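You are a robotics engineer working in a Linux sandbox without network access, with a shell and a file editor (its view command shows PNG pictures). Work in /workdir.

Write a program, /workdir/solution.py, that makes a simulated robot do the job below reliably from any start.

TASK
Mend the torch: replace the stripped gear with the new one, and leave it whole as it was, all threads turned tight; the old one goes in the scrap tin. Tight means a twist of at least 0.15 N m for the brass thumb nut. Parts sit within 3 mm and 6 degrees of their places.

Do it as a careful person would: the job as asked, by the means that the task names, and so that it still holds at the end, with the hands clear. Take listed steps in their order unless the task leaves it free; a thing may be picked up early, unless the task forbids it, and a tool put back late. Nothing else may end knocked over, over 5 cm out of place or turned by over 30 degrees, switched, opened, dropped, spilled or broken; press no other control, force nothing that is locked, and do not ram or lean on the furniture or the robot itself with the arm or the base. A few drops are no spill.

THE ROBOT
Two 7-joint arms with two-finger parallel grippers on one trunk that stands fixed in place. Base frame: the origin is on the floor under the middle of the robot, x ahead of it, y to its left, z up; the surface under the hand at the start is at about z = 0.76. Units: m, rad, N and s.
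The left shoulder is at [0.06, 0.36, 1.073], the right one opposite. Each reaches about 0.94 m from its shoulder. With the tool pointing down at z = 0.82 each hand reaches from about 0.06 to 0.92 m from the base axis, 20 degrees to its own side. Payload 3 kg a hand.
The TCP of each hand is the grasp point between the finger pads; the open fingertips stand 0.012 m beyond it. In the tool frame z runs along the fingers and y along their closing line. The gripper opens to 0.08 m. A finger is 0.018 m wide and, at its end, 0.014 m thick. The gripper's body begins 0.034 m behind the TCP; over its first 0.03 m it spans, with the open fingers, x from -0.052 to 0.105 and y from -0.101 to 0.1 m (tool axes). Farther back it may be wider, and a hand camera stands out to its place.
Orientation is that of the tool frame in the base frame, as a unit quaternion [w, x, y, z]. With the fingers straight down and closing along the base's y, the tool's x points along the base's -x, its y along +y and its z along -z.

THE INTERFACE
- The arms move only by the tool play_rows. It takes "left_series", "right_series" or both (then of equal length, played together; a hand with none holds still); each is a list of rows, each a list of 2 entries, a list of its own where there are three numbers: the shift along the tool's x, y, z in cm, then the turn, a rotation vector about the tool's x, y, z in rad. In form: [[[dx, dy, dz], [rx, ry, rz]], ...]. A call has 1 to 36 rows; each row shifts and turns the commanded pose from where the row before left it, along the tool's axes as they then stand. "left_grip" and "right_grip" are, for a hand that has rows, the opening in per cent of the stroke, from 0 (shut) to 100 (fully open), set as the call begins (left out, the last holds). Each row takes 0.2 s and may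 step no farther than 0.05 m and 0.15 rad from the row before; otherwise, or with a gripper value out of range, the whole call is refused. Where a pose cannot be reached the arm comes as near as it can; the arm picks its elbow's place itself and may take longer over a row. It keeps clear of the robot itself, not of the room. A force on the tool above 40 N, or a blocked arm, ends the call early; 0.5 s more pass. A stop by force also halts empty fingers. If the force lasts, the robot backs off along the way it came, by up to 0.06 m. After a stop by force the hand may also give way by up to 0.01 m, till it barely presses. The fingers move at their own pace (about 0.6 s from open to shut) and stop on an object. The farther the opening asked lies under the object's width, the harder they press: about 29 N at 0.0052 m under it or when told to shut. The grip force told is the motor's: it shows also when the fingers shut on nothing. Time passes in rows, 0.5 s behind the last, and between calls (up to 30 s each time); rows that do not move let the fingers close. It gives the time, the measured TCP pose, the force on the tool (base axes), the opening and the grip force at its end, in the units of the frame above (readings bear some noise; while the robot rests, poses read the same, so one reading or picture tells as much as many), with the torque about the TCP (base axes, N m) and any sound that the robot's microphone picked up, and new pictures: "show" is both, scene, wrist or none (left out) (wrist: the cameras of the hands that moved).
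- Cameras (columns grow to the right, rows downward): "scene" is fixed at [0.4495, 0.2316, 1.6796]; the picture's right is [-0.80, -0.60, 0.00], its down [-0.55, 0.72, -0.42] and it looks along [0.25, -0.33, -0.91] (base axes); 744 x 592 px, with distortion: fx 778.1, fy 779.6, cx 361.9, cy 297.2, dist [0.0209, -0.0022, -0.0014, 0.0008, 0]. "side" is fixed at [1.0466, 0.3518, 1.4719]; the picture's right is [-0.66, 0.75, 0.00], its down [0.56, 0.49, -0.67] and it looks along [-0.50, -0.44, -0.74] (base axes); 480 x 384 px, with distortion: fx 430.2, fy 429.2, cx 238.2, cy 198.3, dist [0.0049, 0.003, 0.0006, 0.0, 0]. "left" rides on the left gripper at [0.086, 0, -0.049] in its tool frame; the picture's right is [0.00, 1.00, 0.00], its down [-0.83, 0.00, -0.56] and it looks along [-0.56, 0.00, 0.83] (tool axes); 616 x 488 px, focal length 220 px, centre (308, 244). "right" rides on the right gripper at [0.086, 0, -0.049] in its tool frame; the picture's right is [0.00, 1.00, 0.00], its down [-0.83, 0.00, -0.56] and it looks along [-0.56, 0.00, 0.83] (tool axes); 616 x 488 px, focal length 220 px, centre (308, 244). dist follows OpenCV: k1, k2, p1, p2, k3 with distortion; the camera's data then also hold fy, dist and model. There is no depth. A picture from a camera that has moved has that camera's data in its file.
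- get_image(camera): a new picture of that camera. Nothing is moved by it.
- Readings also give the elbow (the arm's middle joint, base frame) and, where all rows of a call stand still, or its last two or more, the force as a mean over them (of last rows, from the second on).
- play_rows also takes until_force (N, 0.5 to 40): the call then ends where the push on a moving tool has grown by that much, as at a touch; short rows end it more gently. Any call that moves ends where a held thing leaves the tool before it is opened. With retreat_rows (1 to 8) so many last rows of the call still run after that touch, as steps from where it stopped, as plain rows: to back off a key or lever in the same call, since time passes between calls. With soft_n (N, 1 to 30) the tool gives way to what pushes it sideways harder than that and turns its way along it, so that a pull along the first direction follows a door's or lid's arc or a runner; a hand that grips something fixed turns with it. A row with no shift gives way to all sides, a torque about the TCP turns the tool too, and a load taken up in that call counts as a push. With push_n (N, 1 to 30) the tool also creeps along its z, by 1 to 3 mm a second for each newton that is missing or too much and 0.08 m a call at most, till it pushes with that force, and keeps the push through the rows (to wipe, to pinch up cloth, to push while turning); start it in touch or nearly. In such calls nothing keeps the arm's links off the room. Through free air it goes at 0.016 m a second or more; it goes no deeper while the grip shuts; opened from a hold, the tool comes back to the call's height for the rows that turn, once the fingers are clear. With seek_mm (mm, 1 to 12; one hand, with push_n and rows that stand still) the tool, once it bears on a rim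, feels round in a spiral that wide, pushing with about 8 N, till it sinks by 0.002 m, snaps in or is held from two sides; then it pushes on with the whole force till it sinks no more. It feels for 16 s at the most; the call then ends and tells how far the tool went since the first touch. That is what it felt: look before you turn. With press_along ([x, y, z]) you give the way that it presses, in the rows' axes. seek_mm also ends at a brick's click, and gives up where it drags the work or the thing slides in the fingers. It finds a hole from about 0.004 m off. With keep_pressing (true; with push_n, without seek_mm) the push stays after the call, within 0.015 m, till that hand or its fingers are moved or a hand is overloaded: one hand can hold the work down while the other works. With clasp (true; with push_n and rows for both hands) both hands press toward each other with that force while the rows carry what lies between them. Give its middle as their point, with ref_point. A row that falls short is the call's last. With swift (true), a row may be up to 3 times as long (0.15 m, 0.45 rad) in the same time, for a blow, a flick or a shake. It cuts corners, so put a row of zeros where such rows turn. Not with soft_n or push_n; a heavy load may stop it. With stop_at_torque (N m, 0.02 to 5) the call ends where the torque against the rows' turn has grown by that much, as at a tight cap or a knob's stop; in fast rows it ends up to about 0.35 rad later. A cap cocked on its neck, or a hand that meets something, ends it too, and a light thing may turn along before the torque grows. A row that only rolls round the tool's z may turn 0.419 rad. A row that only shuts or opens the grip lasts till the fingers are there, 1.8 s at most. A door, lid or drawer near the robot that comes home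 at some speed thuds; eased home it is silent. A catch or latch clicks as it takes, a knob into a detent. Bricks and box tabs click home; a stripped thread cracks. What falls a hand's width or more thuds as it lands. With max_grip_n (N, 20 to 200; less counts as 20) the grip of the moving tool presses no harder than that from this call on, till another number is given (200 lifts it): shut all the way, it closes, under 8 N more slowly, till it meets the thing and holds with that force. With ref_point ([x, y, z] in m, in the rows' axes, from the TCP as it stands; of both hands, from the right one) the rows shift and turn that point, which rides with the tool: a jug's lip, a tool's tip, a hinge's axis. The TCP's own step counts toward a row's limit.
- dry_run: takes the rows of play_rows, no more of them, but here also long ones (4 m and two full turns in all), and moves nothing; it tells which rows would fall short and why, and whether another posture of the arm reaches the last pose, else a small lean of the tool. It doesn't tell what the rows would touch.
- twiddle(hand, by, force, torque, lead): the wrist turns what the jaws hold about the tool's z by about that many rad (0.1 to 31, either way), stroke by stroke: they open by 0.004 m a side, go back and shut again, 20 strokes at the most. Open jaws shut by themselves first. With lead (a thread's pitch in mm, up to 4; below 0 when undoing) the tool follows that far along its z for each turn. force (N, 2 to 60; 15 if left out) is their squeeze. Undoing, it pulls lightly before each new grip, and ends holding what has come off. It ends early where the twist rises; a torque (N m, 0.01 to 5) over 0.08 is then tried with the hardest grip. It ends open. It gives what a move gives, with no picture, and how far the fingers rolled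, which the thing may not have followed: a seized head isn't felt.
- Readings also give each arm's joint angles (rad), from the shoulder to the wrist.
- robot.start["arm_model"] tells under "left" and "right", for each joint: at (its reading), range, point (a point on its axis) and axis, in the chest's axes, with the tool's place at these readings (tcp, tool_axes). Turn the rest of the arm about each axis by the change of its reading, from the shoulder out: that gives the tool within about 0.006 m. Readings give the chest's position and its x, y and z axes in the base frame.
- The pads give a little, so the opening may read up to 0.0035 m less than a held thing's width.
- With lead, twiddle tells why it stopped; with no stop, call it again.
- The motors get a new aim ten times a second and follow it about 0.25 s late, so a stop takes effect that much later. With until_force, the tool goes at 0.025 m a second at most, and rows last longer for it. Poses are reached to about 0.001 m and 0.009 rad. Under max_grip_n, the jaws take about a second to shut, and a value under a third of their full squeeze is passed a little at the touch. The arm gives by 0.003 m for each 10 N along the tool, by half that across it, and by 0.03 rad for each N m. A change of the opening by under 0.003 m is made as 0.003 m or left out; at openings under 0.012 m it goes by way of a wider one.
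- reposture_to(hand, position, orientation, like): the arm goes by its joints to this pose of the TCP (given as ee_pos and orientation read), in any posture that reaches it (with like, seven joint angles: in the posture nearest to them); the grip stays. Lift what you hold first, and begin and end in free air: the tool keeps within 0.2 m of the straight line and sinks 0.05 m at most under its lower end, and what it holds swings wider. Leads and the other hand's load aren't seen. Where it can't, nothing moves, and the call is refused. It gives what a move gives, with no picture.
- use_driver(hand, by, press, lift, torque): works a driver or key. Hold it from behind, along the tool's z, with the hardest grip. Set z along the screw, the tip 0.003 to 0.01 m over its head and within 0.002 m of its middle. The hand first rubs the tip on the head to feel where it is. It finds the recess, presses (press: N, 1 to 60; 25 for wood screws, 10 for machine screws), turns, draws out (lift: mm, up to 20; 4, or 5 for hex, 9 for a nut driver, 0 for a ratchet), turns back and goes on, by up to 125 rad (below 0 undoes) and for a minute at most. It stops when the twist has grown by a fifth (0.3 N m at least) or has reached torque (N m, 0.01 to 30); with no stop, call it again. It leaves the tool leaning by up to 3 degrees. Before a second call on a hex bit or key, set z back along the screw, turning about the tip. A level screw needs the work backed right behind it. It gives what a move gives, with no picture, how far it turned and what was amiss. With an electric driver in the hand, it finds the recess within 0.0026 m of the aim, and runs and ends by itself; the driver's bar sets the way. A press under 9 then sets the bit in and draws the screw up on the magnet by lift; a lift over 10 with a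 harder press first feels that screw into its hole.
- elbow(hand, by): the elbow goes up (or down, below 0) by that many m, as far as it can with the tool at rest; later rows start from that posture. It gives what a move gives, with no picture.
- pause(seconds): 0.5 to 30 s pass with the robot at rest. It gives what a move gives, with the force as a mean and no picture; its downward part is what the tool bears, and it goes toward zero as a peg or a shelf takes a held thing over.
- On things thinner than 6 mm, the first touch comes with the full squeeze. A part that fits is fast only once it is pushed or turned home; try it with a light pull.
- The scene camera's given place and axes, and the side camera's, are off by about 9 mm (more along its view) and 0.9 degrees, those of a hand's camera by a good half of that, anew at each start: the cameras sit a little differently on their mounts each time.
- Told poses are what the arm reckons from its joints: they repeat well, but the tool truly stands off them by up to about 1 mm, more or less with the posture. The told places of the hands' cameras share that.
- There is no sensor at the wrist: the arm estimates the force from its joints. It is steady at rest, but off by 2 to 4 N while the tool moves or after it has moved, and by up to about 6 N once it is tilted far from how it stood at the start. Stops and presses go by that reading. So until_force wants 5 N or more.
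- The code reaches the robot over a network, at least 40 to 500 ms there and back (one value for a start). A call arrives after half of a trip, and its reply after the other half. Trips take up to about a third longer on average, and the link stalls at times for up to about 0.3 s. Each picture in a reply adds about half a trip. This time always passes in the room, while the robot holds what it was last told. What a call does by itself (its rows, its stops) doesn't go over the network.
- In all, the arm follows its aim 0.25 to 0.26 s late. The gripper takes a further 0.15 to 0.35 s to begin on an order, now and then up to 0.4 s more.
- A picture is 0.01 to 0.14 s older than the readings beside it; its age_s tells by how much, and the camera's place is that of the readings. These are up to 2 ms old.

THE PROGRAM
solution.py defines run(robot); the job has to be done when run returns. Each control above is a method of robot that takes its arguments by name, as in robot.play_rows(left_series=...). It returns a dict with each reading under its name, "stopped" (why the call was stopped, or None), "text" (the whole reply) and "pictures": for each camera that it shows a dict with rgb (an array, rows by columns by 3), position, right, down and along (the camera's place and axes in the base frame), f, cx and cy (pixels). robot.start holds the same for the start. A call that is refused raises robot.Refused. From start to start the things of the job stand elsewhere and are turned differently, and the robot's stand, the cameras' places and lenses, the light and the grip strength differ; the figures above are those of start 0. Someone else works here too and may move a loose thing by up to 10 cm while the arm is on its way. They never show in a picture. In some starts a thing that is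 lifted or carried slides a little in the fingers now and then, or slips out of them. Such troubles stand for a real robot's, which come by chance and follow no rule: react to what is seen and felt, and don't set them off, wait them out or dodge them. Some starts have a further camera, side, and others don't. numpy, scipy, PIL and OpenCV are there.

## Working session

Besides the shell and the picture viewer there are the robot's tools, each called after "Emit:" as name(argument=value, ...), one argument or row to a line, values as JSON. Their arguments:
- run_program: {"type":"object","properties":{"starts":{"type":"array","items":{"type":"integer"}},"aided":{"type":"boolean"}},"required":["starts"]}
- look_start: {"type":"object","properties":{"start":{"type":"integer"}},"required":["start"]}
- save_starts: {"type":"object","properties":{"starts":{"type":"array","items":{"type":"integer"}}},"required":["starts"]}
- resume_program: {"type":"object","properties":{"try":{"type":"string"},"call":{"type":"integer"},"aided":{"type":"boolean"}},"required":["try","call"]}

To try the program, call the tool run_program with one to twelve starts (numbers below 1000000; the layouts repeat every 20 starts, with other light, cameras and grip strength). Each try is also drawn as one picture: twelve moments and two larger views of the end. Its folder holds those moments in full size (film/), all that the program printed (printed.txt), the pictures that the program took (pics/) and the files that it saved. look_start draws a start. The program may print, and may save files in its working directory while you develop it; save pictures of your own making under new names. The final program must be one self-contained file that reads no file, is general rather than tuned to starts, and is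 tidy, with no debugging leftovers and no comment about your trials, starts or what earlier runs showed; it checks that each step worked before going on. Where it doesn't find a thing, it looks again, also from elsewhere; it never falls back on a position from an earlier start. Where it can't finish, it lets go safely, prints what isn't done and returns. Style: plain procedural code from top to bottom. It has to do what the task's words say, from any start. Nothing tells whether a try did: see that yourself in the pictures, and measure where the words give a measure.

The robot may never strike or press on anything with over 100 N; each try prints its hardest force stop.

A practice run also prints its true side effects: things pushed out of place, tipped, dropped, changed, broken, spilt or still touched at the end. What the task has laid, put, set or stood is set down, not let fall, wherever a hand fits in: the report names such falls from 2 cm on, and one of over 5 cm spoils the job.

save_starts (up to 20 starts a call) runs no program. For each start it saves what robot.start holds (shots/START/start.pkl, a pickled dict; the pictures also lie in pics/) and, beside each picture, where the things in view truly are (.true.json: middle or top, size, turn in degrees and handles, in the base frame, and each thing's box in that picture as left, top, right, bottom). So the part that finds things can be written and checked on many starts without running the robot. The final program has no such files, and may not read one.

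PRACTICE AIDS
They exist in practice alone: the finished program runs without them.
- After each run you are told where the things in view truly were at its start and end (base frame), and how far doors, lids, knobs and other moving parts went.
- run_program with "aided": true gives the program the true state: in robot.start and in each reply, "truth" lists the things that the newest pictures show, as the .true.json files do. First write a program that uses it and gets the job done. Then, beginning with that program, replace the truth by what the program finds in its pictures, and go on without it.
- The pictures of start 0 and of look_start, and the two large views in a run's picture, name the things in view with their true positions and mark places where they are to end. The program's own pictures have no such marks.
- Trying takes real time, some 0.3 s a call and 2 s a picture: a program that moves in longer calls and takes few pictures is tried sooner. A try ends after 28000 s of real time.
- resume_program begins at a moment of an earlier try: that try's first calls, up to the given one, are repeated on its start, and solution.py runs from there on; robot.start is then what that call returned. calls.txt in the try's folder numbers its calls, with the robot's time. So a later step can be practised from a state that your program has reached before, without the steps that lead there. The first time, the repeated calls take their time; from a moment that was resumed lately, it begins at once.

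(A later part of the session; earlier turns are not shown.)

```bash
cd /workdir && cat src/a_geom.py src/b_model.py src/c_vision.py
```

```text
from contextlib import suppress
from itertools import product

import cv2
import numpy as np
from scipy.spatial.transform import Rotation

MM = 0.001
TABLE = 0.76
inv = np.linalg.inv


# ---------------------------------------------------------------- poses and solids

def frame(x=0.0, y=0.0, z=0.0, yaw=0.0):
    c, s = np.cos(yaw), np.sin(yaw)
    return np.array([[c, -s, 0, x], [s, c, 0, y], [0, 0, 1, z], [0, 0, 0, 1.0]])


def twist(shift=(0, 0, 0), turn=(0, 0, 0)):
    pose = frame(*shift)
    pose[:3, :3] = Rotation.from_rotvec(turn).as_matrix()
    return pose


def untwist(pose):
    return np.r_[pose[:3, 3], Rotation.from_matrix(pose[:3, :3]).as_rotvec()]


def carry(pose, points):
    return np.asarray(points) @ pose[:3, :3].T + pose[:3, 3]


def yaw_of(pose):
    return np.arctan2(pose[1, 0], pose[0, 0])


def level(pose, height=TABLE):
    return frame(*pose[:2, 3], height, yaw_of(pose))


def lies_flat(pose):
    return pose[2, 2] > 0.99 and pose[2, 3] < TABLE + 0.005


def raised(pose, height):
    return frame(z=height) @ pose


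def distance(one, other):
    return np.linalg.norm(one[:3, 3] - other[:3, 3])


def wrap(angle):
    return (angle + np.pi) % (2 * np.pi) - np.pi


def unit(vectors):
    return vectors / (np.linalg.norm(vectors, axis=-1, keepdims=True) + 1e-12)


def box(colour, x0, x1, y0, y1, z0, z1, is_round=False):
    """A solid is (colour, is_round, map from the unit cube or cylinder). Measures are in mm."""
    low, high = np.array([x0, y0, z0]) * MM, np.array([x1, y1, z1]) * MM
    return colour, is_round, frame(*(low + high) / 2) @ np.diag([*(high - low) / 2, 1])


def rod(colour, x, y, radius, z0, z1):
    return box(colour, x - radius, x + radius, y - radius, y + radius, z0, z1, True)


def barrel(colour, x0, x1, y, z, radius):
    return placed(twist(turn=(0, np.pi / 2, 0)), [rod(colour, -z, y, radius, x0, x1)])[0]


def placed(pose, solids):
    return [(colour, is_round, pose @ shape) for colour, is_round, shape in solids]


def cast(solids, eye, rays):
    """For each ray, the index of the first solid that it meets (-1: none) and how far along that is."""
    first, depth = np.full(len(rays), -1), np.full(len(rays), np.inf)
    with np.errstate(all="ignore"):
        for index, (_, is_round, shape) in enumerate(solids):
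            back = inv(shape)
            start, way = carry(back, eye), back[:3, :3] @ rays.T
            one, other = (-1 - start[:, None]) / way, (1 - start[:, None]) / way
            near, far = np.minimum(one, other), np.maximum(one, other)
            if is_round:
                square = way[0] ** 2 + way[1] ** 2
                middle = -(start[:2] @ way[:2]) / square
                half = np.sqrt(middle ** 2 - (start[:2] @ start[:2] - 1) / square)
                near[0], far[0] = middle - half, middle + half
            near, far = near.max(0), far.min(0)
            hit = (near < far) & (near > 0) & (near < depth)
            first[hit], depth[hit] = index, near[hit]
    return first, depth


def outline(solid, eye, spacing):
    """Points and directions along a solid's edges, and along its two horizons if it is round."""
    _, is_round, shape = solid
    size = 2 * np.linalg.norm(shape[:3, :3], axis=0)
    points, ways = [], []

    def line(through, axis):
        count = int(min(size[axis] / spacing, 40) + 0.5)
        along = np.eye(3)[axis]
        points.append(through + np.outer((2 * np.arange(count) + 1 - count) / max(count, 1), along))
        ways.append(np.tile(along, (count, 1)))

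    if is_round:
        angle = np.linspace(0, 2 * np.pi, int(np.pi * size[0] / spacing) + 3, endpoint=False)
        for z in (1, -1)[:1 + int(size[2] > 0.3 * MM)]:
            points.append(np.c_[np.cos(angle), np.sin(angle), 0 * angle + z])
            ways.append(np.c_[-np.sin(angle), np.cos(angle), 0 * angle])
        x, y, _ = carry(inv(shape), eye)
        for side in (-1, 1):
            horizon = np.arctan2(y, x) + side * np.arccos(1 / max(np.hypot(x, y), 1))
            line([np.cos(horizon), np.sin(horizon), 0], 2)
    else:
        for axis in range(3):
            for corner in ((0, 1, 1), (0, 1, -1), (0, -1, 1), (0, -1, -1)):
                line(np.roll(corner, axis), axis)
    return carry(shape, np.vstack(points)), unit(np.vstack(ways) @ shape[:3, :3].T)


# ---------------------------------------------------------------- what the things look like

COLOURS = {
    "wood": (140, 76, 42), "floor": (125, 110, 92), "paper": (205, 195, 182), "black": (20, 14, 12),
    "grey": (50, 43, 40), "yellow": (202, 148, 28), "red": (170, 27, 16), "tin": (135, 20, 14),
    "steel": (112, 100, 92), "white": (202, 192, 182), "green": (32, 72, 28), "blue": (31, 60, 130),
    "brass": (189, 136, 46), "knurl": (111, 60, 6), "orange": (215, 104, 30), "rust": (75, 14, 3),
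    "brown": (115, 66, 33), "umber": (34, 11, 4), "shade": (100, 14, 10),
}
STUDS = (-59.5, 79.5)
AXLE, PIN, DOWELS, KNOB = 26.5, -9.5, -23.5, 34.1
TOOTH = 0.0022


def gear_solids(face, teeth):
    return [rod(teeth, 0, 0, 19.4, 0, 6.7), rod(face, 0, 0, 19.4, 6.7, 6.8), rod(teeth, 0, 0, 7.2, 6.7, 17.8),
            rod(face, 0, 0, 7.2, 17.8, 17.9), rod("black", 0, 0, 2.1, 17.9, 18)]


NUT = [rod("knurl", 0, 0, 5, 0, 4), rod("knurl", 0, 0, 12.6, 4, 13.8), rod("brass", 0, 0, 12.6, 13.8, 13.9),
       rod("black", 0, 0, 3.1, 13.9, 14)]
SOLIDS = {
    "body": [box("black", -94, 92, -35.5, 35.5, 0.5, 10.8), box("yellow", -101, -93.8, -33.3, 33.3, 1, 53),
             barrel("yellow", -110.3, -101, 0, 31, 25.5), barrel("yellow", -135.2, -110.3, 0, 31, 30),
             barrel("black", -145.6, -135.2, 0, 31, 30.2), box("red", -126.1, -115.1, -6.6, 6.6, 58, 63.5),
             box("green", -85.7, -47.7, -28, -13.8, 10, 13.9), barrel("green", -83.3, -45.3, 21.4, 17, 6.8),
             rod("white", -37.5, 0, 8.7, 12, 30), rod("black", -37.5, 0, 2, 30, 30.1),
             rod("steel", PIN, 0, 2, 12, 22.7), rod("black", AXLE, 0, 7, 10, 20), rod("steel", AXLE, 0, 2, 20, 29),
             *[rod("black", x, 0, 5.3, 10, 47.6) for x in STUDS], *[rod("steel", x, 0, 3, 47.6, 63.1) for x in STUDS],
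             *[rod("black", DOWELS, y, 3.9, 10, 30.6) for y in (-25.8, 25.8)],
             *[rod("steel", DOWELS, y, 2.5, 30.6, 36.4) for y in (-25.8, 25.8)]],
    "cover": [box("yellow", -92.4, 92.4, -36, 36, 0, 38.8), box("yellow", -17, 17, -7, 7, 38.8, 51.4),
              rod("yellow", AXLE, 0, 9.3, 38.8, 52.6), *[rod("black", x, 0, 4, 38.8, 38.9) for x in STUDS]],
    "crank": [rod("grey", 0, 0, 9.6, 52.6, 70.9), box("grey", 0, 39.9, -4.6, 4.6, 62, 69.7),
              rod("red", KNOB, 0, 6.6, 69.7, 84.8)],
    "bridge": [box("blue", -19, 19, -31.9, 31.9, 0, 2.4), box("blue", -10.7, 10.7, -5, 5, 2.4, 15),
               *[rod("black", 0, y, 3, 2.4, 2.5) for y in (-25.8, 25.8)]],
    "head nut": NUT,
    "tail nut": NUT,
    "new gear": gear_solids("orange", "rust"),
    "old gear": gear_solids("brown", "umber"),
    "tin": [box("shade", -41, 41, -24.5, 24.5, 2.5, 4), *[box("tin", x - 1, x + 1, -24.5, 24.5, 2.5, 21) for x in (-41, 41)],
            box("shade", -32, 32, -33.5, 33.5, 2.5, 4), *[box("tin", -32, 32, y - 1, y + 1, 2.5, 21) for y in (-33.5, 33.5)],
            *[rod("tin", x, y, 10, 2.5, 21) for x in (-32, 32) for y in (-24.5, 24.5)]],
    "leaflet": placed(twist(turn=(0, 0.295, 0)), [box("paper", 0, 3, -210, 210, 0, 303)]),
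    "table": [box("wood", 0, 900, -1500, 0, -25, 0)],
}

# Edges of a finger in the tool frame, y counted from its pad: two ends (mm), sign of the step in brightness, points.
FINGER_EDGES = [
    (7.19, 8.81, 10.94, 6.10, -0.46, 11.60, 1, 8),
    (8.80, 9.29, 6.32, 8.87, 9.38, -6.29, -1, 14),
    (8.47, 7.92, -5.87, -9.90, 7.89, -5.89, -1, 10),
    (-8.73, 7.80, -5.44, -9.30, -0.21, -5.02, -1, 8),
    (-8.87, -0.05, -1.69, -6.93, 0.31, 2.67, -1, 6),
    (8.55, 14.27, 13.21, 9.04, 14.38, -0.48, 0, 12),
    (8.63, 12.62, -0.61, 10.55, 22.94, -18.97, 0, 20),
    (10.67, 25.08, -21.48, 11.01, 24.92, -31.88, 0, 12),
    (-8.84, 7.75, -5.72, -10.13, 15.78, -19.31, 0, 16),
    (-9.98, 11.56, -22.91, -10.33, 11.57, -27.99, 0, 6),
]


# ---------------------------------------------------------------- fitting a model's edges to pictures

FOCAL, CENTRE = 220.4, np.array([307.5, 243.5])
OPPONENT = np.array([[0.3, 0.3, 0.3], [1, -1, 0], [0, 1, -1]], np.float32)
LENS = frame(0.086, 0, -0.0486) @ twist(turn=(0, -0.5972, 0)) @ frame(yaw=np.pi / 2)

where = {}
mount = {"left": LENS, "right": LENS}


def pixels(camera, points):
    seen = carry(inv(camera), points)
    return CENTRE + FOCAL * seen[..., :2] / np.maximum(seen[..., 2:], MM)


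def rays_through(camera, spots):
    return np.c_[(spots - CENTRE) / FOCAL, np.ones(len(spots))] @ camera[:3, :3].T


def sample(image, spots):
    spots = spots.astype(np.float32)
    return cv2.remap(image, spots[..., 0], spots[..., 1], cv2.INTER_CUBIC, borderMode=cv2.BORDER_REPLICATE)


def make_view(hand, rgb, tool, opening):
    image = cv2.GaussianBlur(rgb.astype(np.float32), (0, 0), 0.6) @ OPPONENT.T
    return {"hand": hand, "rgb": rgb, "image": image, "tool": tool, "opening": opening}


def camera_of(view):
    return view["tool"] @ mount[view["hand"]]


def finger_solids(opening):
    half = opening / MM / 2
    finger = [box(None, -9.5, 9.5, half, half + 14.5, -6, 12.3), box(None, -11, 11, half + 7, half + 20, -34, -4),
              box(None, -11, 11, half + 7, half + 26, -34, -12)]
    return finger + placed(frame(yaw=np.pi), finger)


def scenery(view, poses):
    """The solids of the given things and of the hand that took the view, and the owner of each."""
    solids = placed(view["tool"], finger_solids(view["opening"]) + [box(None, -34, 34, -102, 102, -100, -33)])
    owners = ["hand"] * len(solids)
    for name, pose in poses.items():
        solids += placed(pose, SOLIDS[name])
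        owners += [name] * len(SOLIDS[name])
    return solids, np.array(owners)


def across(camera, points, ways):
    spots = pixels(camera, points)
    along = unit(pixels(camera, points + ways * 0.1 * MM) - spots)
    return spots, np.c_[along[:, 1], -along[:, 0]]


def visible_edges(view, names, poses):
    """Edge points of the named things that part two colours in this view, with the colour step across each."""
    camera = camera_of(view)
    eye = camera[:3, 3]
    solids, owners = scenery(view, poses)
    spacing = max(4 * distance(poses[names[0]], camera) / FOCAL, 1.5 * MM)
    pieces = {index: outline(solids[index], eye, spacing) for index in np.flatnonzero(np.isin(owners, names))}
    source = np.concatenate([np.full(len(piece[0]), index) for index, piece in pieces.items()])
    points, ways = (np.vstack(column) for column in zip(*pieces.values()))
    spots, normals = across(camera, points, ways)
    probes = spots + np.array([-2.0, -0.5, 0.5, 2.0])[:, None, None] * normals
    first = cast(solids, eye, rays_through(camera, probes.reshape(-1, 2)))[0].reshape(4, -1)
    palette = np.array([COLOURS.get(solid[0], (np.nan,) * 3) for solid in solids] + [COLOURS["floor"]]) @ OPPONENT.T
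    colour = palette[first]
    step = colour[2] - colour[1]
    keep = (colour[0] == colour[1]).all(1) & (colour[2] == colour[3]).all(1) & (np.linalg.norm(step, axis=1) > 35)
    keep &= (first[1:3] == source).any(0) & (cast(solids, eye, points - eye)[1] > 0.99)
    keep &= (abs(spots - CENTRE) < CENTRE - 4).all(1)
    return points[keep], normals[keep], step[keep], source[keep]


def find_edges(image, spots, normals, steps, reach):
    """How far along its normal each expected colour step lies, and how clear it is (0: not there)."""
    stride = 0.5 if reach < 8 else 1.0
    offsets = np.arange(-reach - 2 * stride, reach + 2.1 * stride, stride)
    profile = sample(image, spots[:, None] + normals[:, None] * offsets[:, None])
    slope, offsets = (profile[:, 2:] - profile[:, :-2]) / (2 * stride), offsets[2:-2]
    size = np.linalg.norm(steps, axis=1)[:, None]
    strength = np.linalg.norm(slope, axis=2)
    match = np.where(size > 0, np.einsum("nsc,nc->ns", slope, unit(steps)), strength)
    before, peak, after = match[:, :-2], match[:, 1:-1], match[:, 2:]
    clarity = np.minimum(peak / np.maximum(0.25 * size, 20), 1) * (peak / (strength[:, 1:-1] + 1e-6)) ** 2
    clarity *= (peak >= before) & (peak > after) & (clarity > 0.2)
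    best = np.arange(len(spots)), np.argmax(clarity * np.exp(-0.5 * (offsets / reach) ** 2), axis=1)
    fine = (after - before)[best] / np.maximum((2 * peak - before - after)[best], 1e-6)
    return offsets[best[1]] + np.clip(fine, -1, 1) * stride / 2, clarity[best]


def adjust(pose, prior, slack, sightings, scale):
    """The pose that best lays the sighted edge points on their edges and stays within slack of the prior."""
    def misses(trial):
        return np.concatenate([((pixels(camera, carry(trial, points)) - found) * normals).sum(1)
                               for camera, points, found, normals, _ in sightings])

    clarity = np.concatenate([sighting[4] for sighting in sightings])
    for _ in range(4):
        miss = misses(pose)
        slopes = np.array([misses(pose @ twist(*nudge.reshape(2, 3))) - miss for nudge in np.eye(6) * 1e-5]) / 1e-5
        weight = clarity / (1 + (miss / scale) ** 2) / max(1, scale) ** 2
        hold = 1 / np.asarray(slack) ** 2
        change = np.linalg.solve((slopes * weight) @ slopes.T + np.diag(hold),
                                 -(slopes * weight) @ miss - hold * untwist(inv(prior) @ pose))
        pose = pose @ twist(change[:3], change[3:])
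    return pose, np.mean((abs(misses(pose)) < max(1.5, 2.25 * scale)) & (clarity > 0))


def fit(views, names, guess, slack, reaches=(12, 6, 3, 2)):
    """Fits things that move as one; guess is the pose of the first. Gives its pose and the share of edges found."""
    riders = {name: inv(where[names[0]]) @ where[name] for name in names[1:]}
    nearest = min(distance(camera_of(view), guess) for view in views)
    pose, share = guess, 0.0
    for reach in np.maximum(reaches, TOOTH * FOCAL / nearest if "gear" in names[0] else 0):
        poses = {**where, names[0]: pose, **{name: pose @ offset for name, offset in riders.items()}}
        sightings = []
        for view in views:
            points, normals, steps, _ = visible_edges(view, names, poses)
            if len(points) >= 10:
                spots = pixels(camera_of(view), points)
                offsets, clarity = find_edges(view["image"], spots, normals, steps, reach)
                found = spots + normals * offsets[:, None]
                sightings.append((camera_of(view), carry(inv(pose), points), found, normals, clarity))
        if not sightings:
            return guess, 0.0
        pose, share = adjust(pose, guess, slack, sightings, reach / 3)
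    return pose, share
```

```bash
cd /workdir && cat src/d_find.py src/e_plan.py; cat dbg.py; cat mk.py
```

```text
# ---------------------------------------------------------------- calibration and search

def finger_edges(opening):
    """Points on the edges of both fingers in the tool frame, with the direction and colour step of each."""
    points, ways, steps = [], [], []
    for *ends, sign, count in FINGER_EDGES:
        start, end = np.reshape(ends, (2, 3)) * MM + [0, opening / 2, 0]
        for side in (-1, 1):
            points.append(np.linspace(start, end, count + 2)[1:-1] * [1, side, 1])
            ways.append(np.tile(unit(end - start) * [1, side, 1], (count, 1)))
            steps.append(np.tile(np.array([90.0, 20, 12]) * -side * sign, (count, 1)))
    return np.vstack(points), np.vstack(ways), np.vstack(steps)


def likely_lenses(views):
    """Of many places where the camera might sit on the hand, those that put the fingers on the strongest edges."""
    shifts = (np.array(list(np.ndindex(25, 25, 17))) - [12, 12, 8]) * [0.0015, 0.0015, 0.003] @ LENS[:3, :3].T
    score = 0
    for view in views:
        points, ways, steps = finger_edges(view["opening"])
        spots, aside = pixels(LENS, points - shifts[:, None]), 2.5 * across(LENS, points, ways)[1]
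        brightness = cv2.GaussianBlur(view["image"][..., 0], (0, 0), 1.2)
        change = sample(brightness, spots + aside) - sample(brightness, spots - aside)
        score += np.clip(np.where(steps[:, 0], change * np.sign(steps[:, 0]), abs(change) / 2), -40, 40).sum(1)
    return [frame(*shifts[index]) @ LENS for index in np.argsort(-score)[:12]]


def calibrate(hand, views):
    """Finds how the camera really sits on the hand from where the fingers show. Gives the share of edges found."""
    def settle(lens):
        for reach in (5, 3, 3, 2, 2):
            sightings = []
            for view in views:
                points, ways, steps = finger_edges(view["opening"])
                spots, normals = across(lens, points, ways)
                offsets, clarity = find_edges(view["image"], spots, normals, steps, reach)
                sightings.append((np.eye(4), points, spots + normals * offsets[:, None], normals, clarity))
            seen, share = adjust(inv(lens), inv(LENS), [0.01] * 3 + [0.012] * 3, sightings, reach / 4)
            lens = inv(seen)
        return lens, share

    mount[hand], share = max(map(settle, likely_lenses(views)), key=lambda result: result[1])
    return share


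CELL = 0.004
GRID = np.stack(np.meshgrid(np.arange(0.4, 1.15, CELL), np.arange(-0.7, 0.8, CELL), indexing="ij"), axis=-1)


def from_above(views, height, hidden_by):
    """A picture of the plane at a height over the table, made up of the nearest views, and which cells it shows."""
    points = np.dstack([GRID, np.full(GRID.shape[:2], TABLE + height)])
    picture, nearest = np.zeros(points.shape, np.float32), np.full(GRID.shape[:2], 0.6)
    for view in views:
        camera = camera_of(view)
        spots, rays = pixels(camera, points), points - camera[:3, 3]
        length = np.linalg.norm(rays, axis=2)
        seen = (abs(spots - CENTRE) < CENTRE).all(2) & (length < nearest)
        seen[seen] = cast(scenery(view, hidden_by)[0], camera[:3, 3], rays[seen])[1] > 1
        picture[seen] = sample(cv2.GaussianBlur(view["rgb"], (0, 0), 1), spots)[seen]
        nearest[seen] = length[seen]
    return picture, nearest < 0.6


def border(before, after):
    """The longest straight border from one kind of cell to the other down the rows: its row at each column."""
    before, after = (cv2.erode(np.uint8(kind), np.ones((3, 1))) > 0 for kind in (before, after))
    rows, columns = np.nonzero(before[:-6] & after[6:])
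    best, line = 40, None
    for slope in np.linspace(-0.3, 0.3, 121):
        offset = rows - slope * columns + 200
        votes = np.convolve(np.bincount(np.int32(offset + 0.5), minlength=3), np.ones(3), "same")
        if votes.max() > best:
            on_line = abs(offset - votes.argmax()) < 3
            best, line = votes.max(), np.polyfit(columns[on_line], rows[on_line] + 3, 1)
    return None if line is None else np.polyval(line, np.arange(before.shape[1]))


def find_furniture(views):
    """Finds the table's near left corner and the leaflet that stands behind the work."""
    picture, seen = from_above(views, 0, {})
    brightness = picture.sum(2) + 1
    redness, yellowness = np.moveaxis(-np.diff(picture, axis=2), 2, 0) / brightness
    wood = seen & (redness > 0.14) & (yellowness < 0.24)
    pale = seen & (redness < 0.125) & (yellowness < 0.14) & (brightness > 150)
    (x0, y0), ys = GRID[0, 0], GRID[0, :, 1]
    front, end, foot = border(pale, wood), border(wood.T, pale.T), border(wood, pale)
    if front is not None:
        left = ys[-1] if end is None else y0 + CELL * end[int(np.clip(front.mean() + 20, 0, len(end) - 1))]
        where["table"] = frame(x0 + CELL * np.interp(left, ys, front), left, TABLE, np.arctan(front[0] - front[1]))
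    if foot is not None:
        seeds = [frame(x0 + CELL * row, y, TABLE, np.arctan(foot[0] - foot[1])) for row, y in zip(foot[::12], ys[::12])]
        fits = [fit(views, ["leaflet"], seed, [0.01, 0.05, MM, MM, 0.02, 0.03], (16, 8, 4)) for seed in seeds]
        pose, share = max(fits, key=lambda result: result[1])
        if share > 0.5:
            where["leaflet"] = pose


# How to search for a thing: the colour, height and width of its main patch, and how many turns of 30 degrees to try.
LOOKS = {"body": ("yellow", 0.04, 0.06, 12), "cover": ("yellow", 0.035, 0.06, 12), "tin": ("tin", 0.012, 0.06, 6),
         "bridge": ("blue", 0.004, 0.035, 6), "new gear": ("orange", 0.008, 0.028, 0),
         "old gear": ("umber", 0.006, 0.036, 0), "head nut": ("yellow", 0.012, 0.02, 0),
         "tail nut": ("yellow", 0.012, 0.02, 0)}


def resting(name):
    """How far a thing on the table may be from a fair guess, in shift and turn."""
    return [0.03, 0.03, 0.0015, 0.006, 0.006, 0.5] if LOOKS[name][3] else [0.03, 0.03, 0.0001, 0.002, 0.002, 0.001]


def in_sight(view, name, pose, others):
    """The part of a thing that would show in a view, neither cut off nor hidden by the hand or by other things."""
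    camera = camera_of(view)
    eye = camera[:3, 3]
    points = np.vstack([outline(solid, eye, 0.01)[0] for solid in placed(pose, SOLIDS[name])])
    clear = cast(scenery(view, others)[0], eye, points - eye)[1] > 1
    return np.mean(clear & (abs(pixels(camera, points) - CENTRE) < CENTRE).all(1))


def search(views, names):
    """Looks for things that move as one anywhere on the table. Gives the first one's pose and the share found."""
    colour, height, width, turns = LOOKS[names[0]]
    others = {name: pose for name, pose in where.items() if name not in (*names, "table")}
    picture, seen = from_above(views, height, others)
    x, y, _ = np.moveaxis(carry(inv(where["table"]), np.dstack([GRID, 0 * seen])), 2, 0)
    seen = np.float32(seen & (x > 0.004) & (x < 0.36) & (y < -0.004))
    tint = picture @ OPPONENT.T @ unit(OPPONENT @ np.subtract(COLOURS[colour], COLOURS["wood"]))
    middle, around = (cv2.blur(tint * seen, (size, size)) / (cv2.blur(seen, (size, size)) + 0.1)
                      for size in (int(width / CELL), int(3 * width / CELL)))
    contrast = (middle - around) * seen
    best = np.eye(4), 0.0
    for _ in range(8):
        if contrast.max() < 5 or best[1] > 0.8:
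            break
        spot = GRID[np.unravel_index(contrast.argmax(), contrast.shape)]
        contrast[np.linalg.norm(GRID - spot, axis=2) < width] = 0
        seed = frame(*spot, TABLE)
        view = max(views, key=lambda view: in_sight(view, names[0], seed, others) / distance(camera_of(view), seed))
        for yaw in np.arange(max(turns, 1)) * np.pi / 6:
            pose, _ = fit([view], names, seed @ frame(yaw=yaw), resting(names[0]), (20, 12, 6) if turns else (6, 4))
            pose, share = fit([view], names, level(pose), resting(names[0]), (4, 2))
            share *= min(in_sight(view, names[0], pose, others) / 0.6, 1)
            best = max(best, (pose, share), key=lambda result: result[1])
    return best


# ---------------------------------------------------------------- room and reach

DOWN = np.diag([-1.0, 1, -1, 1])
SIDE = {"left": 1, "right": -1}
AMPLE, SCANT, HOVER = 0.01, 0.003, 0.05
SHAPES = {name: np.array([solid[2] for solid in solids]) for name, solids in SOLIDS.items()}
HAND = np.array([solid[2] for solid in finger_solids(0.032) + [
    box(None, -52, 35, -102, 102, -130, -34), box(None, 30, 106, -30, 30, -110, -34),
    box(None, -58, 58, -58, 58, -330, -130)]])

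# Where each part sits in the torch.
SEATS = {"body": frame(), "old gear": frame(PIN * MM, 0, 0.012), "new gear": frame(PIN * MM, 0, 0.012),
         "bridge": frame(DOWELS * MM, 0, 0.031), "cover": frame(0, 0, 0.012), "crank": frame(AXLE * MM, 0, 0.012),
         "head nut": frame(STUDS[0] * MM, 0, 0.051), "tail nut": frame(STUDS[1] * MM, 0, 0.051)}
NUTS = ("head nut", "tail nut")
ROUND = NUTS + ("old gear", "new gear")

# How each part is gripped, in mm: the TCP's x and z in the part, the opening to come with, the opening once shut.
GRIPS = {"head nut": (0, 17.5, 32, 23.5), "tail nut": (0, 17.5, 32, 23.5), "old gear": (0, 22, 24, 12.3),
         "new gear": (0, 22, 24, 12.3), "bridge": (0, 21, 19, 10.5), "cover": (-4, 54.5, 28, 13.5),
         "crank": (0, 69, 32, 19.2)}
LEANS = (0, 0.3, -0.3, -0.5, -0.7)
TURNS = np.arange(24) * np.pi / 12
SWING = 1.65

torch = [name for name in SEATS if name != "new gear"]


def with_riders(name):
    return ["cover", "crank"] if name == "cover" else [name]


def group(name):
    """The things that now move as one with the named thing, the leading one first."""
    return list(torch) if name in torch else with_riders(name)


def detach(names):
    torch[:] = [name for name in torch if name not in names]


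def relocate(names, pose):
    change = pose @ inv(where[names[0]])
    for name in names:
        where[name] = change @ where[name]


def bulk(names):
    return np.concatenate([where[name] @ SHAPES[name] for name in names])


def obstacles(ignored=()):
    names = [name for name in where if name not in (*ignored, "table")]
    return bulk(names) if names else frame(z=-10)[None]


def gap(ones, others):
    """A lower bound on the distance between two sets of boxes; below 0 where they may overlap."""
    def apart(ones, others):
        half = np.linalg.norm(ones[:, :3, :3], axis=1)
        local = abs(inv(ones)[:, None, :3] @ others[None])
        return ((local[..., 3] - 1 - local[..., :3].sum(3)) * half[:, None]).max(2)

    return np.maximum(apart(ones, others), apart(others, ones).T).min()


def shoulder(hand):
    return np.array([0.06, 0.36 * SIDE[hand], 1.073])


def middle_heading(hand, pose):
    x, y, _ = pose[:3, 3] - shoulder(hand)
    return np.arctan2(y, x) - 0.8 * SIDE[hand]


def heading(hand, pose):
    """The hand's yaw, counted on from the middle of its wrist's range."""
    middle = middle_heading(hand, pose)
    return middle + wrap(yaw_of(pose @ DOWN) - middle)


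def spare_reach(hand, pose):
    wrist, axis = carry(pose, [0, 0, -0.2104]) - shoulder(hand), pose[:3, 2]
    wrist -= 0.088 * unit(wrist - (wrist @ axis) * axis)
    return min(0.714 - np.linalg.norm(wrist), 0.1 * (2.85 - abs(heading(hand, pose) - middle_heading(hand, pose))))


def room(hand, pose, blocks):
    """How far a pose of the hand is from touching something or from being out of reach."""
    spare, heights = spare_reach(hand, pose), (pose @ HAND)[-3:, 2]
    over_table = min(heights[:, 3] - abs(heights[:, :3]).sum(1)) - TABLE
    return spare if spare < -0.02 else min(spare, over_table, gap(pose @ HAND, blocks))


def grip_on(name, pose, turn=0.0, lean=0.0):
    """The hand's pose for gripping a part that stands at pose."""
    x, z = np.array(GRIPS[name][:2]) * MM
    tips = pose @ frame(x, 0, z - 0.012 + 0.006 * abs(lean), turn)
    if pose[2, 2] > 0.99:
        tips = level(tips, tips[2, 3])
    return tips @ twist(turn=(0, -lean, 0)) @ frame(z=0.012) @ DOWN


def best_grip(hand, name, pose, lean=0.0, either_way=False, ignored=()):
    """The room that the best grip on a loose part at pose leaves, and the hand's turn against the part for it."""
    blocks = obstacles([*with_riders(name), *ignored])
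    turns = TURNS if name in ROUND else TURNS[::12] if either_way else TURNS[:1]

    def merit(turn):
        grip = grip_on(name, pose, turn, lean)
        spare = min(room(hand, grip, blocks), room(hand, raised(grip, HOVER), blocks), 2 * AMPLE)
        return spare - 0.0002 * abs(heading(hand, grip) + 0.8 * SIDE[hand]), turn

    return max(map(merit, turns))


def on_table(shapes):
    """How far the boxes stay from the table's front edge and left end, and before the line of the leaflet's foot."""
    local = inv(where["table"]) @ shapes
    low, high = (local[:, :2, 3] + side * abs(local[:, :2, :3]).sum(2) for side in (-1, 1))
    depth = (inv(where["table"]) @ where["leaflet"])[0, 3] if "leaflet" in where else 0.25
    return min(low[:, 0].min(), -high[:, 1].max(), depth + 0.01 - high[:, 0].max())


def work_poses(body):
    """Poses that the left hand has to take at a torch that lies at body."""
    poses = [grip_on(name, body @ SEATS[name]) for name in ("new gear", "bridge", "cover")]
    poses += [grip_on("crank", body @ SEATS["crank"], turn) for turn in np.linspace(0, SWING, 5)]
    return poses + [grip_on(nut, body @ SEATS[nut], yaw - yaw_of(body)) for nut in NUTS for yaw in (-1.1, 0, 1.1)]


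def displacement(place):
    """How far the torch lies from a place, measured at its nuts."""
    return max(distance(level(place) @ SEATS[nut], level(where["body"]) @ SEATS[nut]) for nut in NUTS)


def best_torch_place():
    """The nearest place for the torch that gives the left hand room and reach for the work."""
    blocks = obstacles(torch + ["new gear"])

    def merit(place):
        shapes = place @ SHAPES["body"]
        rooms = np.minimum([room("left", pose, blocks) for pose in work_poses(place)], 0.02)
        worst = min(rooms[:8].min(), rooms[9::3].min(), gap(shapes, blocks), on_table(shapes) + 0.025)
        away = displacement(place)
        return worst + 0.3 * (rooms.mean() + rooms.min()) - 0.06 * away - 0.002 * (away > MM)

    shifts = [(x, y) for x, y in product(np.arange(-6, 7) * 0.009, repeat=2) if np.hypot(x, y) < 0.056]
    return max((frame(*shift) @ where["body"] @ frame(yaw=turn) for shift in shifts for turn in (-0.2, 0, 0.2)), key=merit)


def shortfall(spare):
    """The detour that it is worth to get ample room instead."""
    return 6000 * (AMPLE - spare) ** 2


def free_spot(hand, name, near, turn=0.0, lean=0.0, kept_free=()):
    """A place on the table where a hand with this grip can set a part down and the left hand take it upright.
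    Gives the room there and the part's pose."""
    blocks = obstacles(with_riders(name))
    taken = np.concatenate([blocks, *kept_free])
    shapes = inv(where[name]) @ bulk(with_riders(name))
    spots = [carry(where["table"], [x, y, 0]) for x in np.arange(0.03, 0.28, 0.015) for y in np.arange(-0.03, -0.9, -0.02)]

    def detour(spot):
        stretch = np.linalg.norm((spot - shoulder("left"))[:2])
        return np.linalg.norm(spot[:2] - near[:2, 3]) + 0.7 * max(stretch - 0.7, 0)

    checks = [lambda pose: min(spare_reach(hand, grip_on(name, pose, turn, lean)), on_table(pose @ shapes) - 0.01),
              lambda pose: gap(pose @ shapes, taken) - 0.005,
              lambda pose: room(hand, grip_on(name, pose, turn, lean), blocks),
              lambda pose: AMPLE if (hand, turn, lean) == ("left", 0, 0) else best_grip("left", name, pose)[0]]
    least, best = np.inf, None
    for spot in sorted(spots, key=detour):
        for yaw in TURNS[::2]:
            pose, spare = frame(*spot, yaw), AMPLE
            cost = detour(spot) + 0.02 * abs(wrap(yaw - yaw_of(where[name])))
            for check in checks:
                if cost + shortfall(spare) < least:
                    spare = min(spare, check(pose))
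            if cost + shortfall(spare) < least:
                least, best = cost + shortfall(spare), (spare, pose)
    return best

# ================= dev only
import pickle as _pk, time as _time, sys as _sys, base64 as _b64
np.set_printoptions(precision=1,suppress=True,linewidth=220)
_D={'calls':0,'fits':[],'depth':0,'t0':_time.time(),'log':open('log.txt','w'),'truth':None,'quiet':0}
def _log(*a):
    print('  '*_D['depth']+' '.join(str(x) for x in a),file=_D['log'],flush=True)
def _pp(T): return f"({T[0,3]*1e3:.1f} {T[1,3]*1e3:.1f} {T[2,3]*1e3:.1f} y{np.degrees(yaw_of(T)):.1f})"
def _short(x):
    if isinstance(x,np.ndarray): return _pp(x) if x.shape==(4,4) else (str(x*1e3) if x.size<8 else 'arr')
    if isinstance(x,(float,np.floating)): return '%.4f'%x
    if isinstance(x,dict): return 'view'
    if isinstance(x,(list,tuple)): return '['+', '.join(_short(y) for y in x[:5])+']'
    return str(x)
_play=play
def play(hand,rows,opening=None,**o):
    _D['calls']+=(len(rows)+35)//36; s=_play(hand,rows,opening,**o); r=state['reply']
    if r.get('truth'): _D['truth']=r['truth']
    if not o.get('show') or s:
        _log(f"#{_D['calls']} [{r['clock']:.0f}] {hand[0]} n={len(rows)} {'' if opening is None else opening} {o or ''} {_pp(tool[hand]@DOWN)} F={r[hand+'_ft_force']} Tz={r[hand+'_ft_torque'][2]} w={r[hand+'_grip_width']} g={r[hand+'_grasp_force']}",'STOP: '+str(s) if s else '',[l for l in r['text'].split('\n') if 'sound' in l or 'short' in l] or '')
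    return s
_look=look
def look(hand):
    v=_look(hand); v['call']=_D['calls']; v['truth']=state['reply'].get('truth')
    _nt=[o for o in v['truth'] or [] if 'thumb' in o['name']]; _bd=[o for o in v['truth'] or [] if 'torch body' in o['name']]
    if _D.get('nutlog') and _bd: _log('nuts',[(round((o['yaw']-_bd[0]['yaw'])%360),round(o['centre'][2]*1e3)) for o in _nt],'body',_bd[0]['yaw'])
    for n in list(held[hand])[:1]: _log(f"look@{v['call']} held {n}",_err(n,where[n],v['truth']),f"w={v['opening']}")
    return v
_TN={'body':'torch body','cover':'torch cover','old gear':'stripped gear','new gear':'new gear','bridge':'bridge','tin':'scrap tin','head nut':'thumb nut','tail nut':'thumb nut'}
def _err(name,pose,tr):
    c=[o for o in tr or [] if name in _TN and _TN[name] in o['name'] and o.get('centre') and o.get('foot_top_z')]
    if not c: return ''
    p=carry(pose,[-.027 if name=='body' else 0,0,0]); o=min(c,key=lambda o:np.hypot(*(p[:2]-o['centre'][:2])))
    e=np.r_[p[:2]-o['centre'][:2],p[2]-o['foot_top_z'][0]]*1e3
    return f"err {e} {'' if name in ROUND else round(np.degrees(wrap(yaw_of(pose)-np.radians(o['yaw']))),1)} tilt {o.get('tilt')}"
_fit=fit
def fit(views,names,guess,slack,*a):
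    pose,share=_fit(views,names,guess,slack,*a)
    if not _D['quiet']:
        _log(f"fit@{views[-1]['call']} {names[0]} q={share:.2f} {_pp(pose)} d={untwist(inv(guess)@pose)*1e3}",_err(names[0],pose,views[-1]['truth']))
        _D['fits'].append(dict(views=[{k:v[k] for k in ('hand','tool','opening','call','truth')} for v in views],names=list(names),guess=guess,slack=slack,a=a,where=dict(where),mount=dict(mount),pose=pose,share=share))
    return pose,share
def _wrap(name,quiet=0,ck=0):
    f=globals()[name]
    def g(*a,**k):
        t=_time.time(); _log('>',name,*map(_short,a)); _D['depth']+=1; _D['quiet']+=quiet
        try: r=f(*a,**k)
        finally: _D['depth']-=1; _D['quiet']-=quiet
        if r is not None or ck: _log('<',name,_short(r),'%.0fs'%(_time.time()-t))
        if ck and _D['depth']==0:
            _D.setdefault('res',[]).append(r); _pk.dump(_D['fits'],open('fits.pkl','wb'))
            _pk.dump(dict(where=where,torch=torch,held=held,mount=mount,lens_offsets=lens_offsets,calls=_D['calls'],res=_D['res'],state={k:v for k,v in state.items() if k not in('robot','reply')}),open(f"ck{len(_D['res'])}.pkl",'wb'))
            _log(f"ck{len(_D['res'])} {name} {a[0] if a and isinstance(a[0],str) else ''} call {_D['calls']} t={state['reply']['clock']:.0f} real={_time.time()-_D['t0']:.0f}")
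            if len(_D['res'])==_STOP: raise SystemExit
        return r
    def h(*a,**k):
        if ck and _D['depth']==0 and _D.get('skip'): return _D['skip'].pop(0)
        return g(*a,**k)
    globals()[name]=h
for _n in ('search','find_furniture','calibrate'): _wrap(_n,quiet=1)
for _n in _STEPS: _wrap(_n,ck=1)
for _n in ('find','grasp','lift','set_down','park','bring_near','pick','unscrew','insert','tighten','comes_off','free_spot','best_torch_place','drags_torch','put_in_tin'): 
    if _n in globals(): _wrap(_n)
_dt=drags_torch
def drags_torch(*a,**k):
    _D['nutlog']=1
    try: return _dt(*a,**k)
    finally: _D['nutlog']=0
_run=run
def run(robot):
    if _CK:
        c=_pk.loads(_b64.b64decode(_CK)); where.update(c['where']); torch[:]=c['torch']; held.update(c['held']); mount.update(c['mount']); lens_offsets.update(c['lens_offsets']); state.update(c['state'])
        _D['calls']=c['calls']; _D['res']=list(c['res']); _D['skip']=list(c['res'])
    try: _run(robot)
    except SystemExit: pass
    finally: _pk.dump(_D['fits'],open('fits.pkl','wb'))
"""mk.py [final] [stop=N] [ck=path] [extra=file]"""
import sys,glob,base64
o=dict(a.split('=') if '=' in a else (a,1) for a in sys.argv[1:])
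s=''.join(open(f).read() for f in sorted(glob.glob('/workdir/src/*.py')))
if 'final' not in o:
    if 'extra' in o: s+='\n'+open(o['extra']).read()
    steps=('survey','make_room','swing_crank','take_nut_off','take_out','take_old_gear_out','mount_part','screw_on','scrap_old_gear','slide_torch')
    s+=f"\n_STOP={o.get('stop',0)}\n_STEPS={steps!r}\n_CK={base64.b64encode(open(o['ck'],'rb').read()) if 'ck' in o else None!r}\n"+open('/workdir/dbg.py').read()
open('/workdir/solution.py','w').write(s)
```

```bash
cd /workdir && cat lg.sh; ls runs/018_start21 | head -30; grep -n "^ck" runs/018_start21/log.txt; tail -60 runs/018_start21/log.txt | cut -c1-220
```

```text
# lg.sh run from-pattern to-pattern
sed -n "/$2/,/$3/p" runs/$1/log.txt | grep -v "tin_goal" | sed "s/stopped in row//; s/(left hand)://; s/the force on the tool changed.*/TOUCH/; s/{'until_force': 7}/uf/; s/ tilt 0//; s/^ *//; s/ Tz=[-0-9.]*//; s/ g=[0-9.]*//; s/  */ /g; s/{'max_grip_n': \([0-9]*\)}/g\1/" | grep -v "^[<>] find" | cut -c1-${4:-150}
calls.txt
ck1.pkl
ck10.pkl
ck11.pkl
ck12.pkl
ck13.pkl
ck14.pkl
ck15.pkl
ck16.pkl
ck17.pkl
ck18.pkl
ck2.pkl
ck3.pkl
ck4.pkl
ck5.pkl
ck6.pkl
ck7.pkl
ck8.pkl
ck9.pkl
film
film.png
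fits.pkl
log.txt
pics
printed.txt
solution.py
25:ck1 survey  call 17 t=40 real=86
78:ck2 make_room  call 40 t=106 real=163
130:ck3 swing_crank  call 54 t=132 real=194
243:ck4 take_nut_off tail nut call 132 t=290 real=435
246:ck5 slide_torch  call 132 t=290 real=435
359:ck6 take_nut_off head nut call 210 t=443 real=651
389:ck7 take_out cover call 222 t=470 real=681
419:ck8 take_out bridge call 234 t=494 real=702
450:ck9 take_old_gear_out  call 246 t=520 real=726
496:ck10 mount_part new gear call 266 t=552 real=756
542:ck11 mount_part bridge call 286 t=583 real=783
592:ck12 mount_part cover call 308 t=623 real=835
613:ck13 swing_crank  call 311 t=629 real=840
819:ck14 screw_on head nut call 453 t=871 real=1293
839:ck15 slide_torch  call 462 t=889 real=1311
1080:ck16 screw_on tail nut call 618 t=1176 real=1808
1100:ck17 slide_torch  call 627 t=1195 real=1827
1152:ck18 swing_crank  call 641 t=1219 real=1853
      fit@632 body q=0.98 (775.1 119.1 759.3 y-91.9) d=[ 0.1  0.  -0.7  6.1  1.6  0.4] err [ 1.   1.1 -0.7] 0.1 tilt 0
    < find True 1s
    #633 [1204] l n=3   (773.9 92.5 870.7 y2.8) F=[0.0, 1.3, 0.1] Tz=0.12 w=0.0321 g=0.0  
    #634 [1206] l n=8  {'until_force': 7} (773.7 92.6 840.1 y2.6) F=[0.1, 1.5, -0.5] Tz=0.1 w=0.0321 g=0.1  
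    #635 [1208] l n=1 0 {'max_grip_n': 36} (773.6 92.6 840.2 y2.6) F=[0.0, 1.5, -0.4] Tz=0.1 w=0.0192 g=33.0  
  < grasp True 6s
  #636 [1213] l n=21   (773.5 92.5 840.2 y-92.3) F=[-0.2, 1.1, -2.0] Tz=0.28 w=0.0192 g=33.3  
  #637 [1214] l n=1 0.032  (773.5 92.5 840.2 y-92.3) F=[0.0, 1.2, -1.9] Tz=0.27 w=0.0321 g=0.0  
  #638 [1216] l n=5   (773.7 92.3 889.5 y-92.3) F=[0.1, 1.0, -1.2] Tz=0.01 w=0.0321 g=0.1  
  #639 [1217] l n=4 0.032  (773.9 92.5 890.4 y-91.6) F=[0.1, 0.6, -1.5] Tz=0.06 w=0.0321 g=0.1  
  > find left body
    fit@640 body q=0.93 (775.2 119.1 759.2 y-91.9) d=[ 0.1  0.1 -0.8  5.4  0.   0.5] err [ 1.1  0.1 -0.8] 0.1 tilt 0
    fit@640 body q=0.94 (775.2 119.1 759.2 y-91.9) d=[ 0.1  0.1 -0.8  5.2 -0.   0.5] err [ 1.1  0.  -0.8] 0.1 tilt 0
  < find True 1s
  fit@641 crank q=0.31 (774.3 92.8 771.2 y-162.9) d=[  -0.2   -0.2    0.     0.3    0.1 -338.3] 
  fit@641 crank q=0.44 (774.7 94.4 770.3 y-125.9) d=[ -1.6  -1.   -0.9   2.2  -1.3 156.2] 
  fit@641 crank q=0.42 (774.7 94.3 770.4 y-115.0) d=[ -1.7  -0.7  -0.8   2.6  -1.2 197. ] 
  fit@641 crank q=0.43 (774.4 92.7 770.8 y-103.7) d=[ -0.2   0.   -0.4   0.9   0.1 244.4] 
  fit@641 crank q=0.52 (774.4 92.5 770.7 y-95.4) d=[  0.    0.1  -0.5   0.3   0.1 238.2] 
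  fit@641 crank q=0.83 (774.4 92.8 771.2 y-92.0) d=[ -0.2   0.   -0.    0.6  -1.6 148.7] 
  fit@641 crank q=0.83 (774.4 92.8 771.1 y-92.0) d=[-0.2  0.1 -0.1  0.4 -1.4 -1.7] 
  fit@641 crank q=0.83 (774.4 92.8 771.1 y-92.0) d=[  -0.2    0.1   -0.1    0.5   -1.4 -151.1] 
  fit@641 crank q=0.49 (774.3 92.5 770.9 y-81.3) d=[   0.1    0.    -0.3    0.2    0.4 -114.3] 
  fit@641 crank q=0.44 (774.4 92.9 771.3 y-76.6) d=[  -0.2    0.2    0.1    0.4   -1.4 -183.3] 
  fit@641 crank q=0.42 (774.3 92.6 771.1 y-71.7) d=[   0.1    0.1   -0.1    0.4   -0.5 -248. ] 
  fit@641 crank q=0.42 (774.4 92.6 771.1 y-64.0) d=[   0.1    0.    -0.1    0.3   -0.4 -262.2] 
  fit@641 crank q=0.32 (774.7 94.6 770.7 y-22.8) d=[ -1.    1.9  -0.5  -2.1  -2.5 305.7] 
< swing_crank None 26s
ck18 swing_crank  call 641 t=1219 real=1853
> scrap_old_gear
  > grasp right old gear 0.0000 -0.7000
    #642 [1226] l n=24   (450.4 451.2 1031.0 y0.1) F=[0.6, 0.5, -2.8] Tz=-0.15 w=0.0321 g=0.2  
    #643 [1233] r n=33 0.024  (719.4 88.4 830.5 y180.0) F=[0.6, -1.4, 0.6] Tz=0.22 w=0.024 g=0.0  
    > find right old gear
      fit@644 old gear q=0.00 (726.9 88.2 760.0 y179.6) d=[-0.  0.  0.  0.  0. -0.] err [12.9 -0.8  0. ]  tilt 0
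      fit@644 old gear q=0.00 (726.9 88.2 760.0 y179.6) d=[-0.  0.  0.  0.  0. -0.] err [12.9 -0.8  0. ]  tilt 0
      > search [view] [old gear]
      < search [(904.0 39.2 760.0 y-0.0), 0.1176] 0s
      #646 [1244] r n=38   (711.9 87.7 1000.1 y-0.1) F=[-0.4, -0.5, 1.1] Tz=-0.03 w=0.024 g=0.1  
      > search [view] [old gear]
      < search [(734.0 56.4 760.0 y0.0), 0.5246] 1s
      #648 [1249] r n=6   (706.0 103.3 1000.1 y-0.1) F=[-0.5, 0.3, 0.7] Tz=-0.08 w=0.024 g=0.0  ['right hand out of reach, approached as far as the arm can: row 2 (row 2: the arm is stretched; short by 0.01 m and 0.0 rad
      > search [view] [old gear]
      < search [(992.7 416.9 760.0 y-0.0), 0.4286] 0s
      #650 [1254] r n=6   (681.8 -12.2 1000.2 y-0.1) F=[-0.6, 0.1, 1.5] Tz=0.0 w=0.024 g=0.1  
      > search [view] [old gear]
      < search [(874.1 -146.7 760.0 y-0.0), 0.3529] 1s
      #652 [1260] r n=14   (681.1 136.1 1000.0 y-0.1) F=[-0.5, -0.8, 1.3] Tz=0.09 w=0.024 g=0.1  ['right hand out of reach, approached as far as the arm can: row 7 (row 7: the arm is stretched; short by 0.013 m and 0.0 r
      > search [view] [old gear]
      < search [(993.8 415.3 760.0 y-0.0), 0.4167] 0s
      #654 [1267] r n=12   (681.9 -132.7 1000.1 y-0.1) F=[-0.2, 0.8, 2.2] Tz=0.24 w=0.024 g=0.1  
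      > search [view] [old gear]
      < search [(739.2 76.2 760.0 y0.0), 0.3333] 0s
      #656 [1273] r n=10   (740.1 51.6 1000.0 y-0.1) F=[-0.4, -0.2, 1.4] Tz=0.09 w=0.024 g=0.1  ['right hand out of reach, approached as far as the arm can: row 8 (row 8: the arm is stretched; short by 0.01 m and 0.0 rad
      > search [view] [old gear]
      < search [(992.5 422.0 760.0 y0.0), 0.5882] 0s
#658 [1276] l n=1 0.0401  (450.6 450.9 1031.2 y-0.1) F=[0.3, 0.0, -1.3] Tz=-0.04 w=0.0402 g=0.0  
#659 [1278] l n=4   (450.1 449.8 1030.0 y-0.1) F=[0.8, 0.5, -1.1] Tz=0.05 w=0.0402 g=0.1  
#660 [1279] r n=1 0.032  (739.9 51.1 1000.8 y-0.1) F=[-0.6, -0.2, 1.1] Tz=0.21 w=0.0319 g=0.0  
#661 [1284] r n=22   (738.2 50.3 1009.9 y-0.1) F=[-0.7, 0.2, 1.6] Tz=0.16 w=0.0319 g=0.1  ['right hand out of reach, approached as far as the arm can: row 1 (row 1: the arm is stretched; short by 0.02 m and 0.0 rad)']
```

```bash
cd /workdir && grep -n "#14[0-9] \|#15[0-9] \|nuts" runs/018_start32/log.txt | sed -n 1,60p | cut -c1-260
```

```text
147:      nuts [(0, 818), (13, 818)] body -107.0
150:      nuts [(0, 818), (19, 818)] body -107.0
153:      nuts [(0, 818), (25, 818)] body -107.0
156:      nuts [(0, 818), (30, 818)] body -107.0
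159:      nuts [(0, 818), (36, 818)] body -107.0
257:      #140 [331] l n=3   (703.9 152.7 857.3 y164.1) F=[0.4, 0.8, 1.4] Tz=0.06 w=0.0318 g=0.0  
258:      #141 [334] l n=8  {'until_force': 7} (704.2 152.6 828.5 y164.6) F=[0.2, 0.6, -0.4] Tz=-0.03 w=0.0318 g=0.1  
259:      #142 [335] l n=1 0 {'max_grip_n': 36} (704.2 152.6 828.5 y164.6) F=[0.4, 0.7, -0.6] Tz=0.07 w=0.024 g=37.6  
262:      #143 [337] l n=7  {'push_n': 18} (705.8 152.3 826.1 y170.4) F=[-0.2, 0.9, 14.5] Tz=-0.06 w=0.024 g=38.1  
263:      nuts [(1, 818), (190, 767)] body -107.0
265:      #145 [340] l n=7  {'push_n': 18} (706.5 152.5 824.6 y175.9) F=[-2.2, 3.2, 19.5] Tz=0.03 w=0.0234 g=38.5  
266:      nuts [(1, 818), (190, 767)] body -107.0
268:      #147 [343] l n=7  {'push_n': 18} (706.5 152.6 824.6 y-178.4) F=[0.4, 1.4, 17.1] Tz=-0.08 w=0.0231 g=38.2  
269:      nuts [(3, 818), (190, 767)] body -107.0
271:      #149 [346] l n=7  {'push_n': 18} (706.5 152.8 824.6 y-172.5) F=[0.0, 1.0, 17.0] Tz=-0.14 w=0.0231 g=38.6  
272:      nuts [(8, 818), (190, 767)] body -107.0
274:      #151 [349] l n=7  {'push_n': 18} (712.4 151.6 836.9 y-168.5) F=[-2.9, 0.8, 5.9] Tz=-0.05 w=0.0 g=29.6 STOP: stopped in row 7 (left hand): the force on the tool passed its limit at 318 N (the readings are from after the stop); the commanded pose is no
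275:      nuts [(302, 818), (190, 767)] body -107.0
278:    #153 [352] l n=1 0.032  (712.4 151.7 836.8 y-168.5) F=[-1.4, 0.3, 1.0] Tz=-0.02 w=0.0321 g=0.1  
279:    #154 [353] l n=3   (711.9 152.6 859.4 y164.1) F=[-0.6, 1.2, 1.6] Tz=-0.01 w=0.0321 g=0.1  
281:    #156 [356] l n=7   (708.0 148.8 827.6 y164.1) F=[-0.7, -0.9, 1.2] Tz=-0.02 w=0.0321 g=0.1  
282:    #157 [358] l n=1 0 {'max_grip_n': 36} (708.0 148.6 828.0 y163.9) F=[-0.4, -1.1, 1.0] Tz=-0.04 w=0.0234 g=38.0  
283:    #158 [361] l n=12   (707.6 148.7 828.4 y68.1) F=[-1.8, -0.7, 1.5] Tz=-0.05 w=0.0231 g=38.0  
284:    #159 [362] l n=1 0.032  (707.7 148.8 828.4 y68.0) F=[-0.5, -0.1, 1.5] Tz=-0.1 w=0.0321 g=0.0  
```

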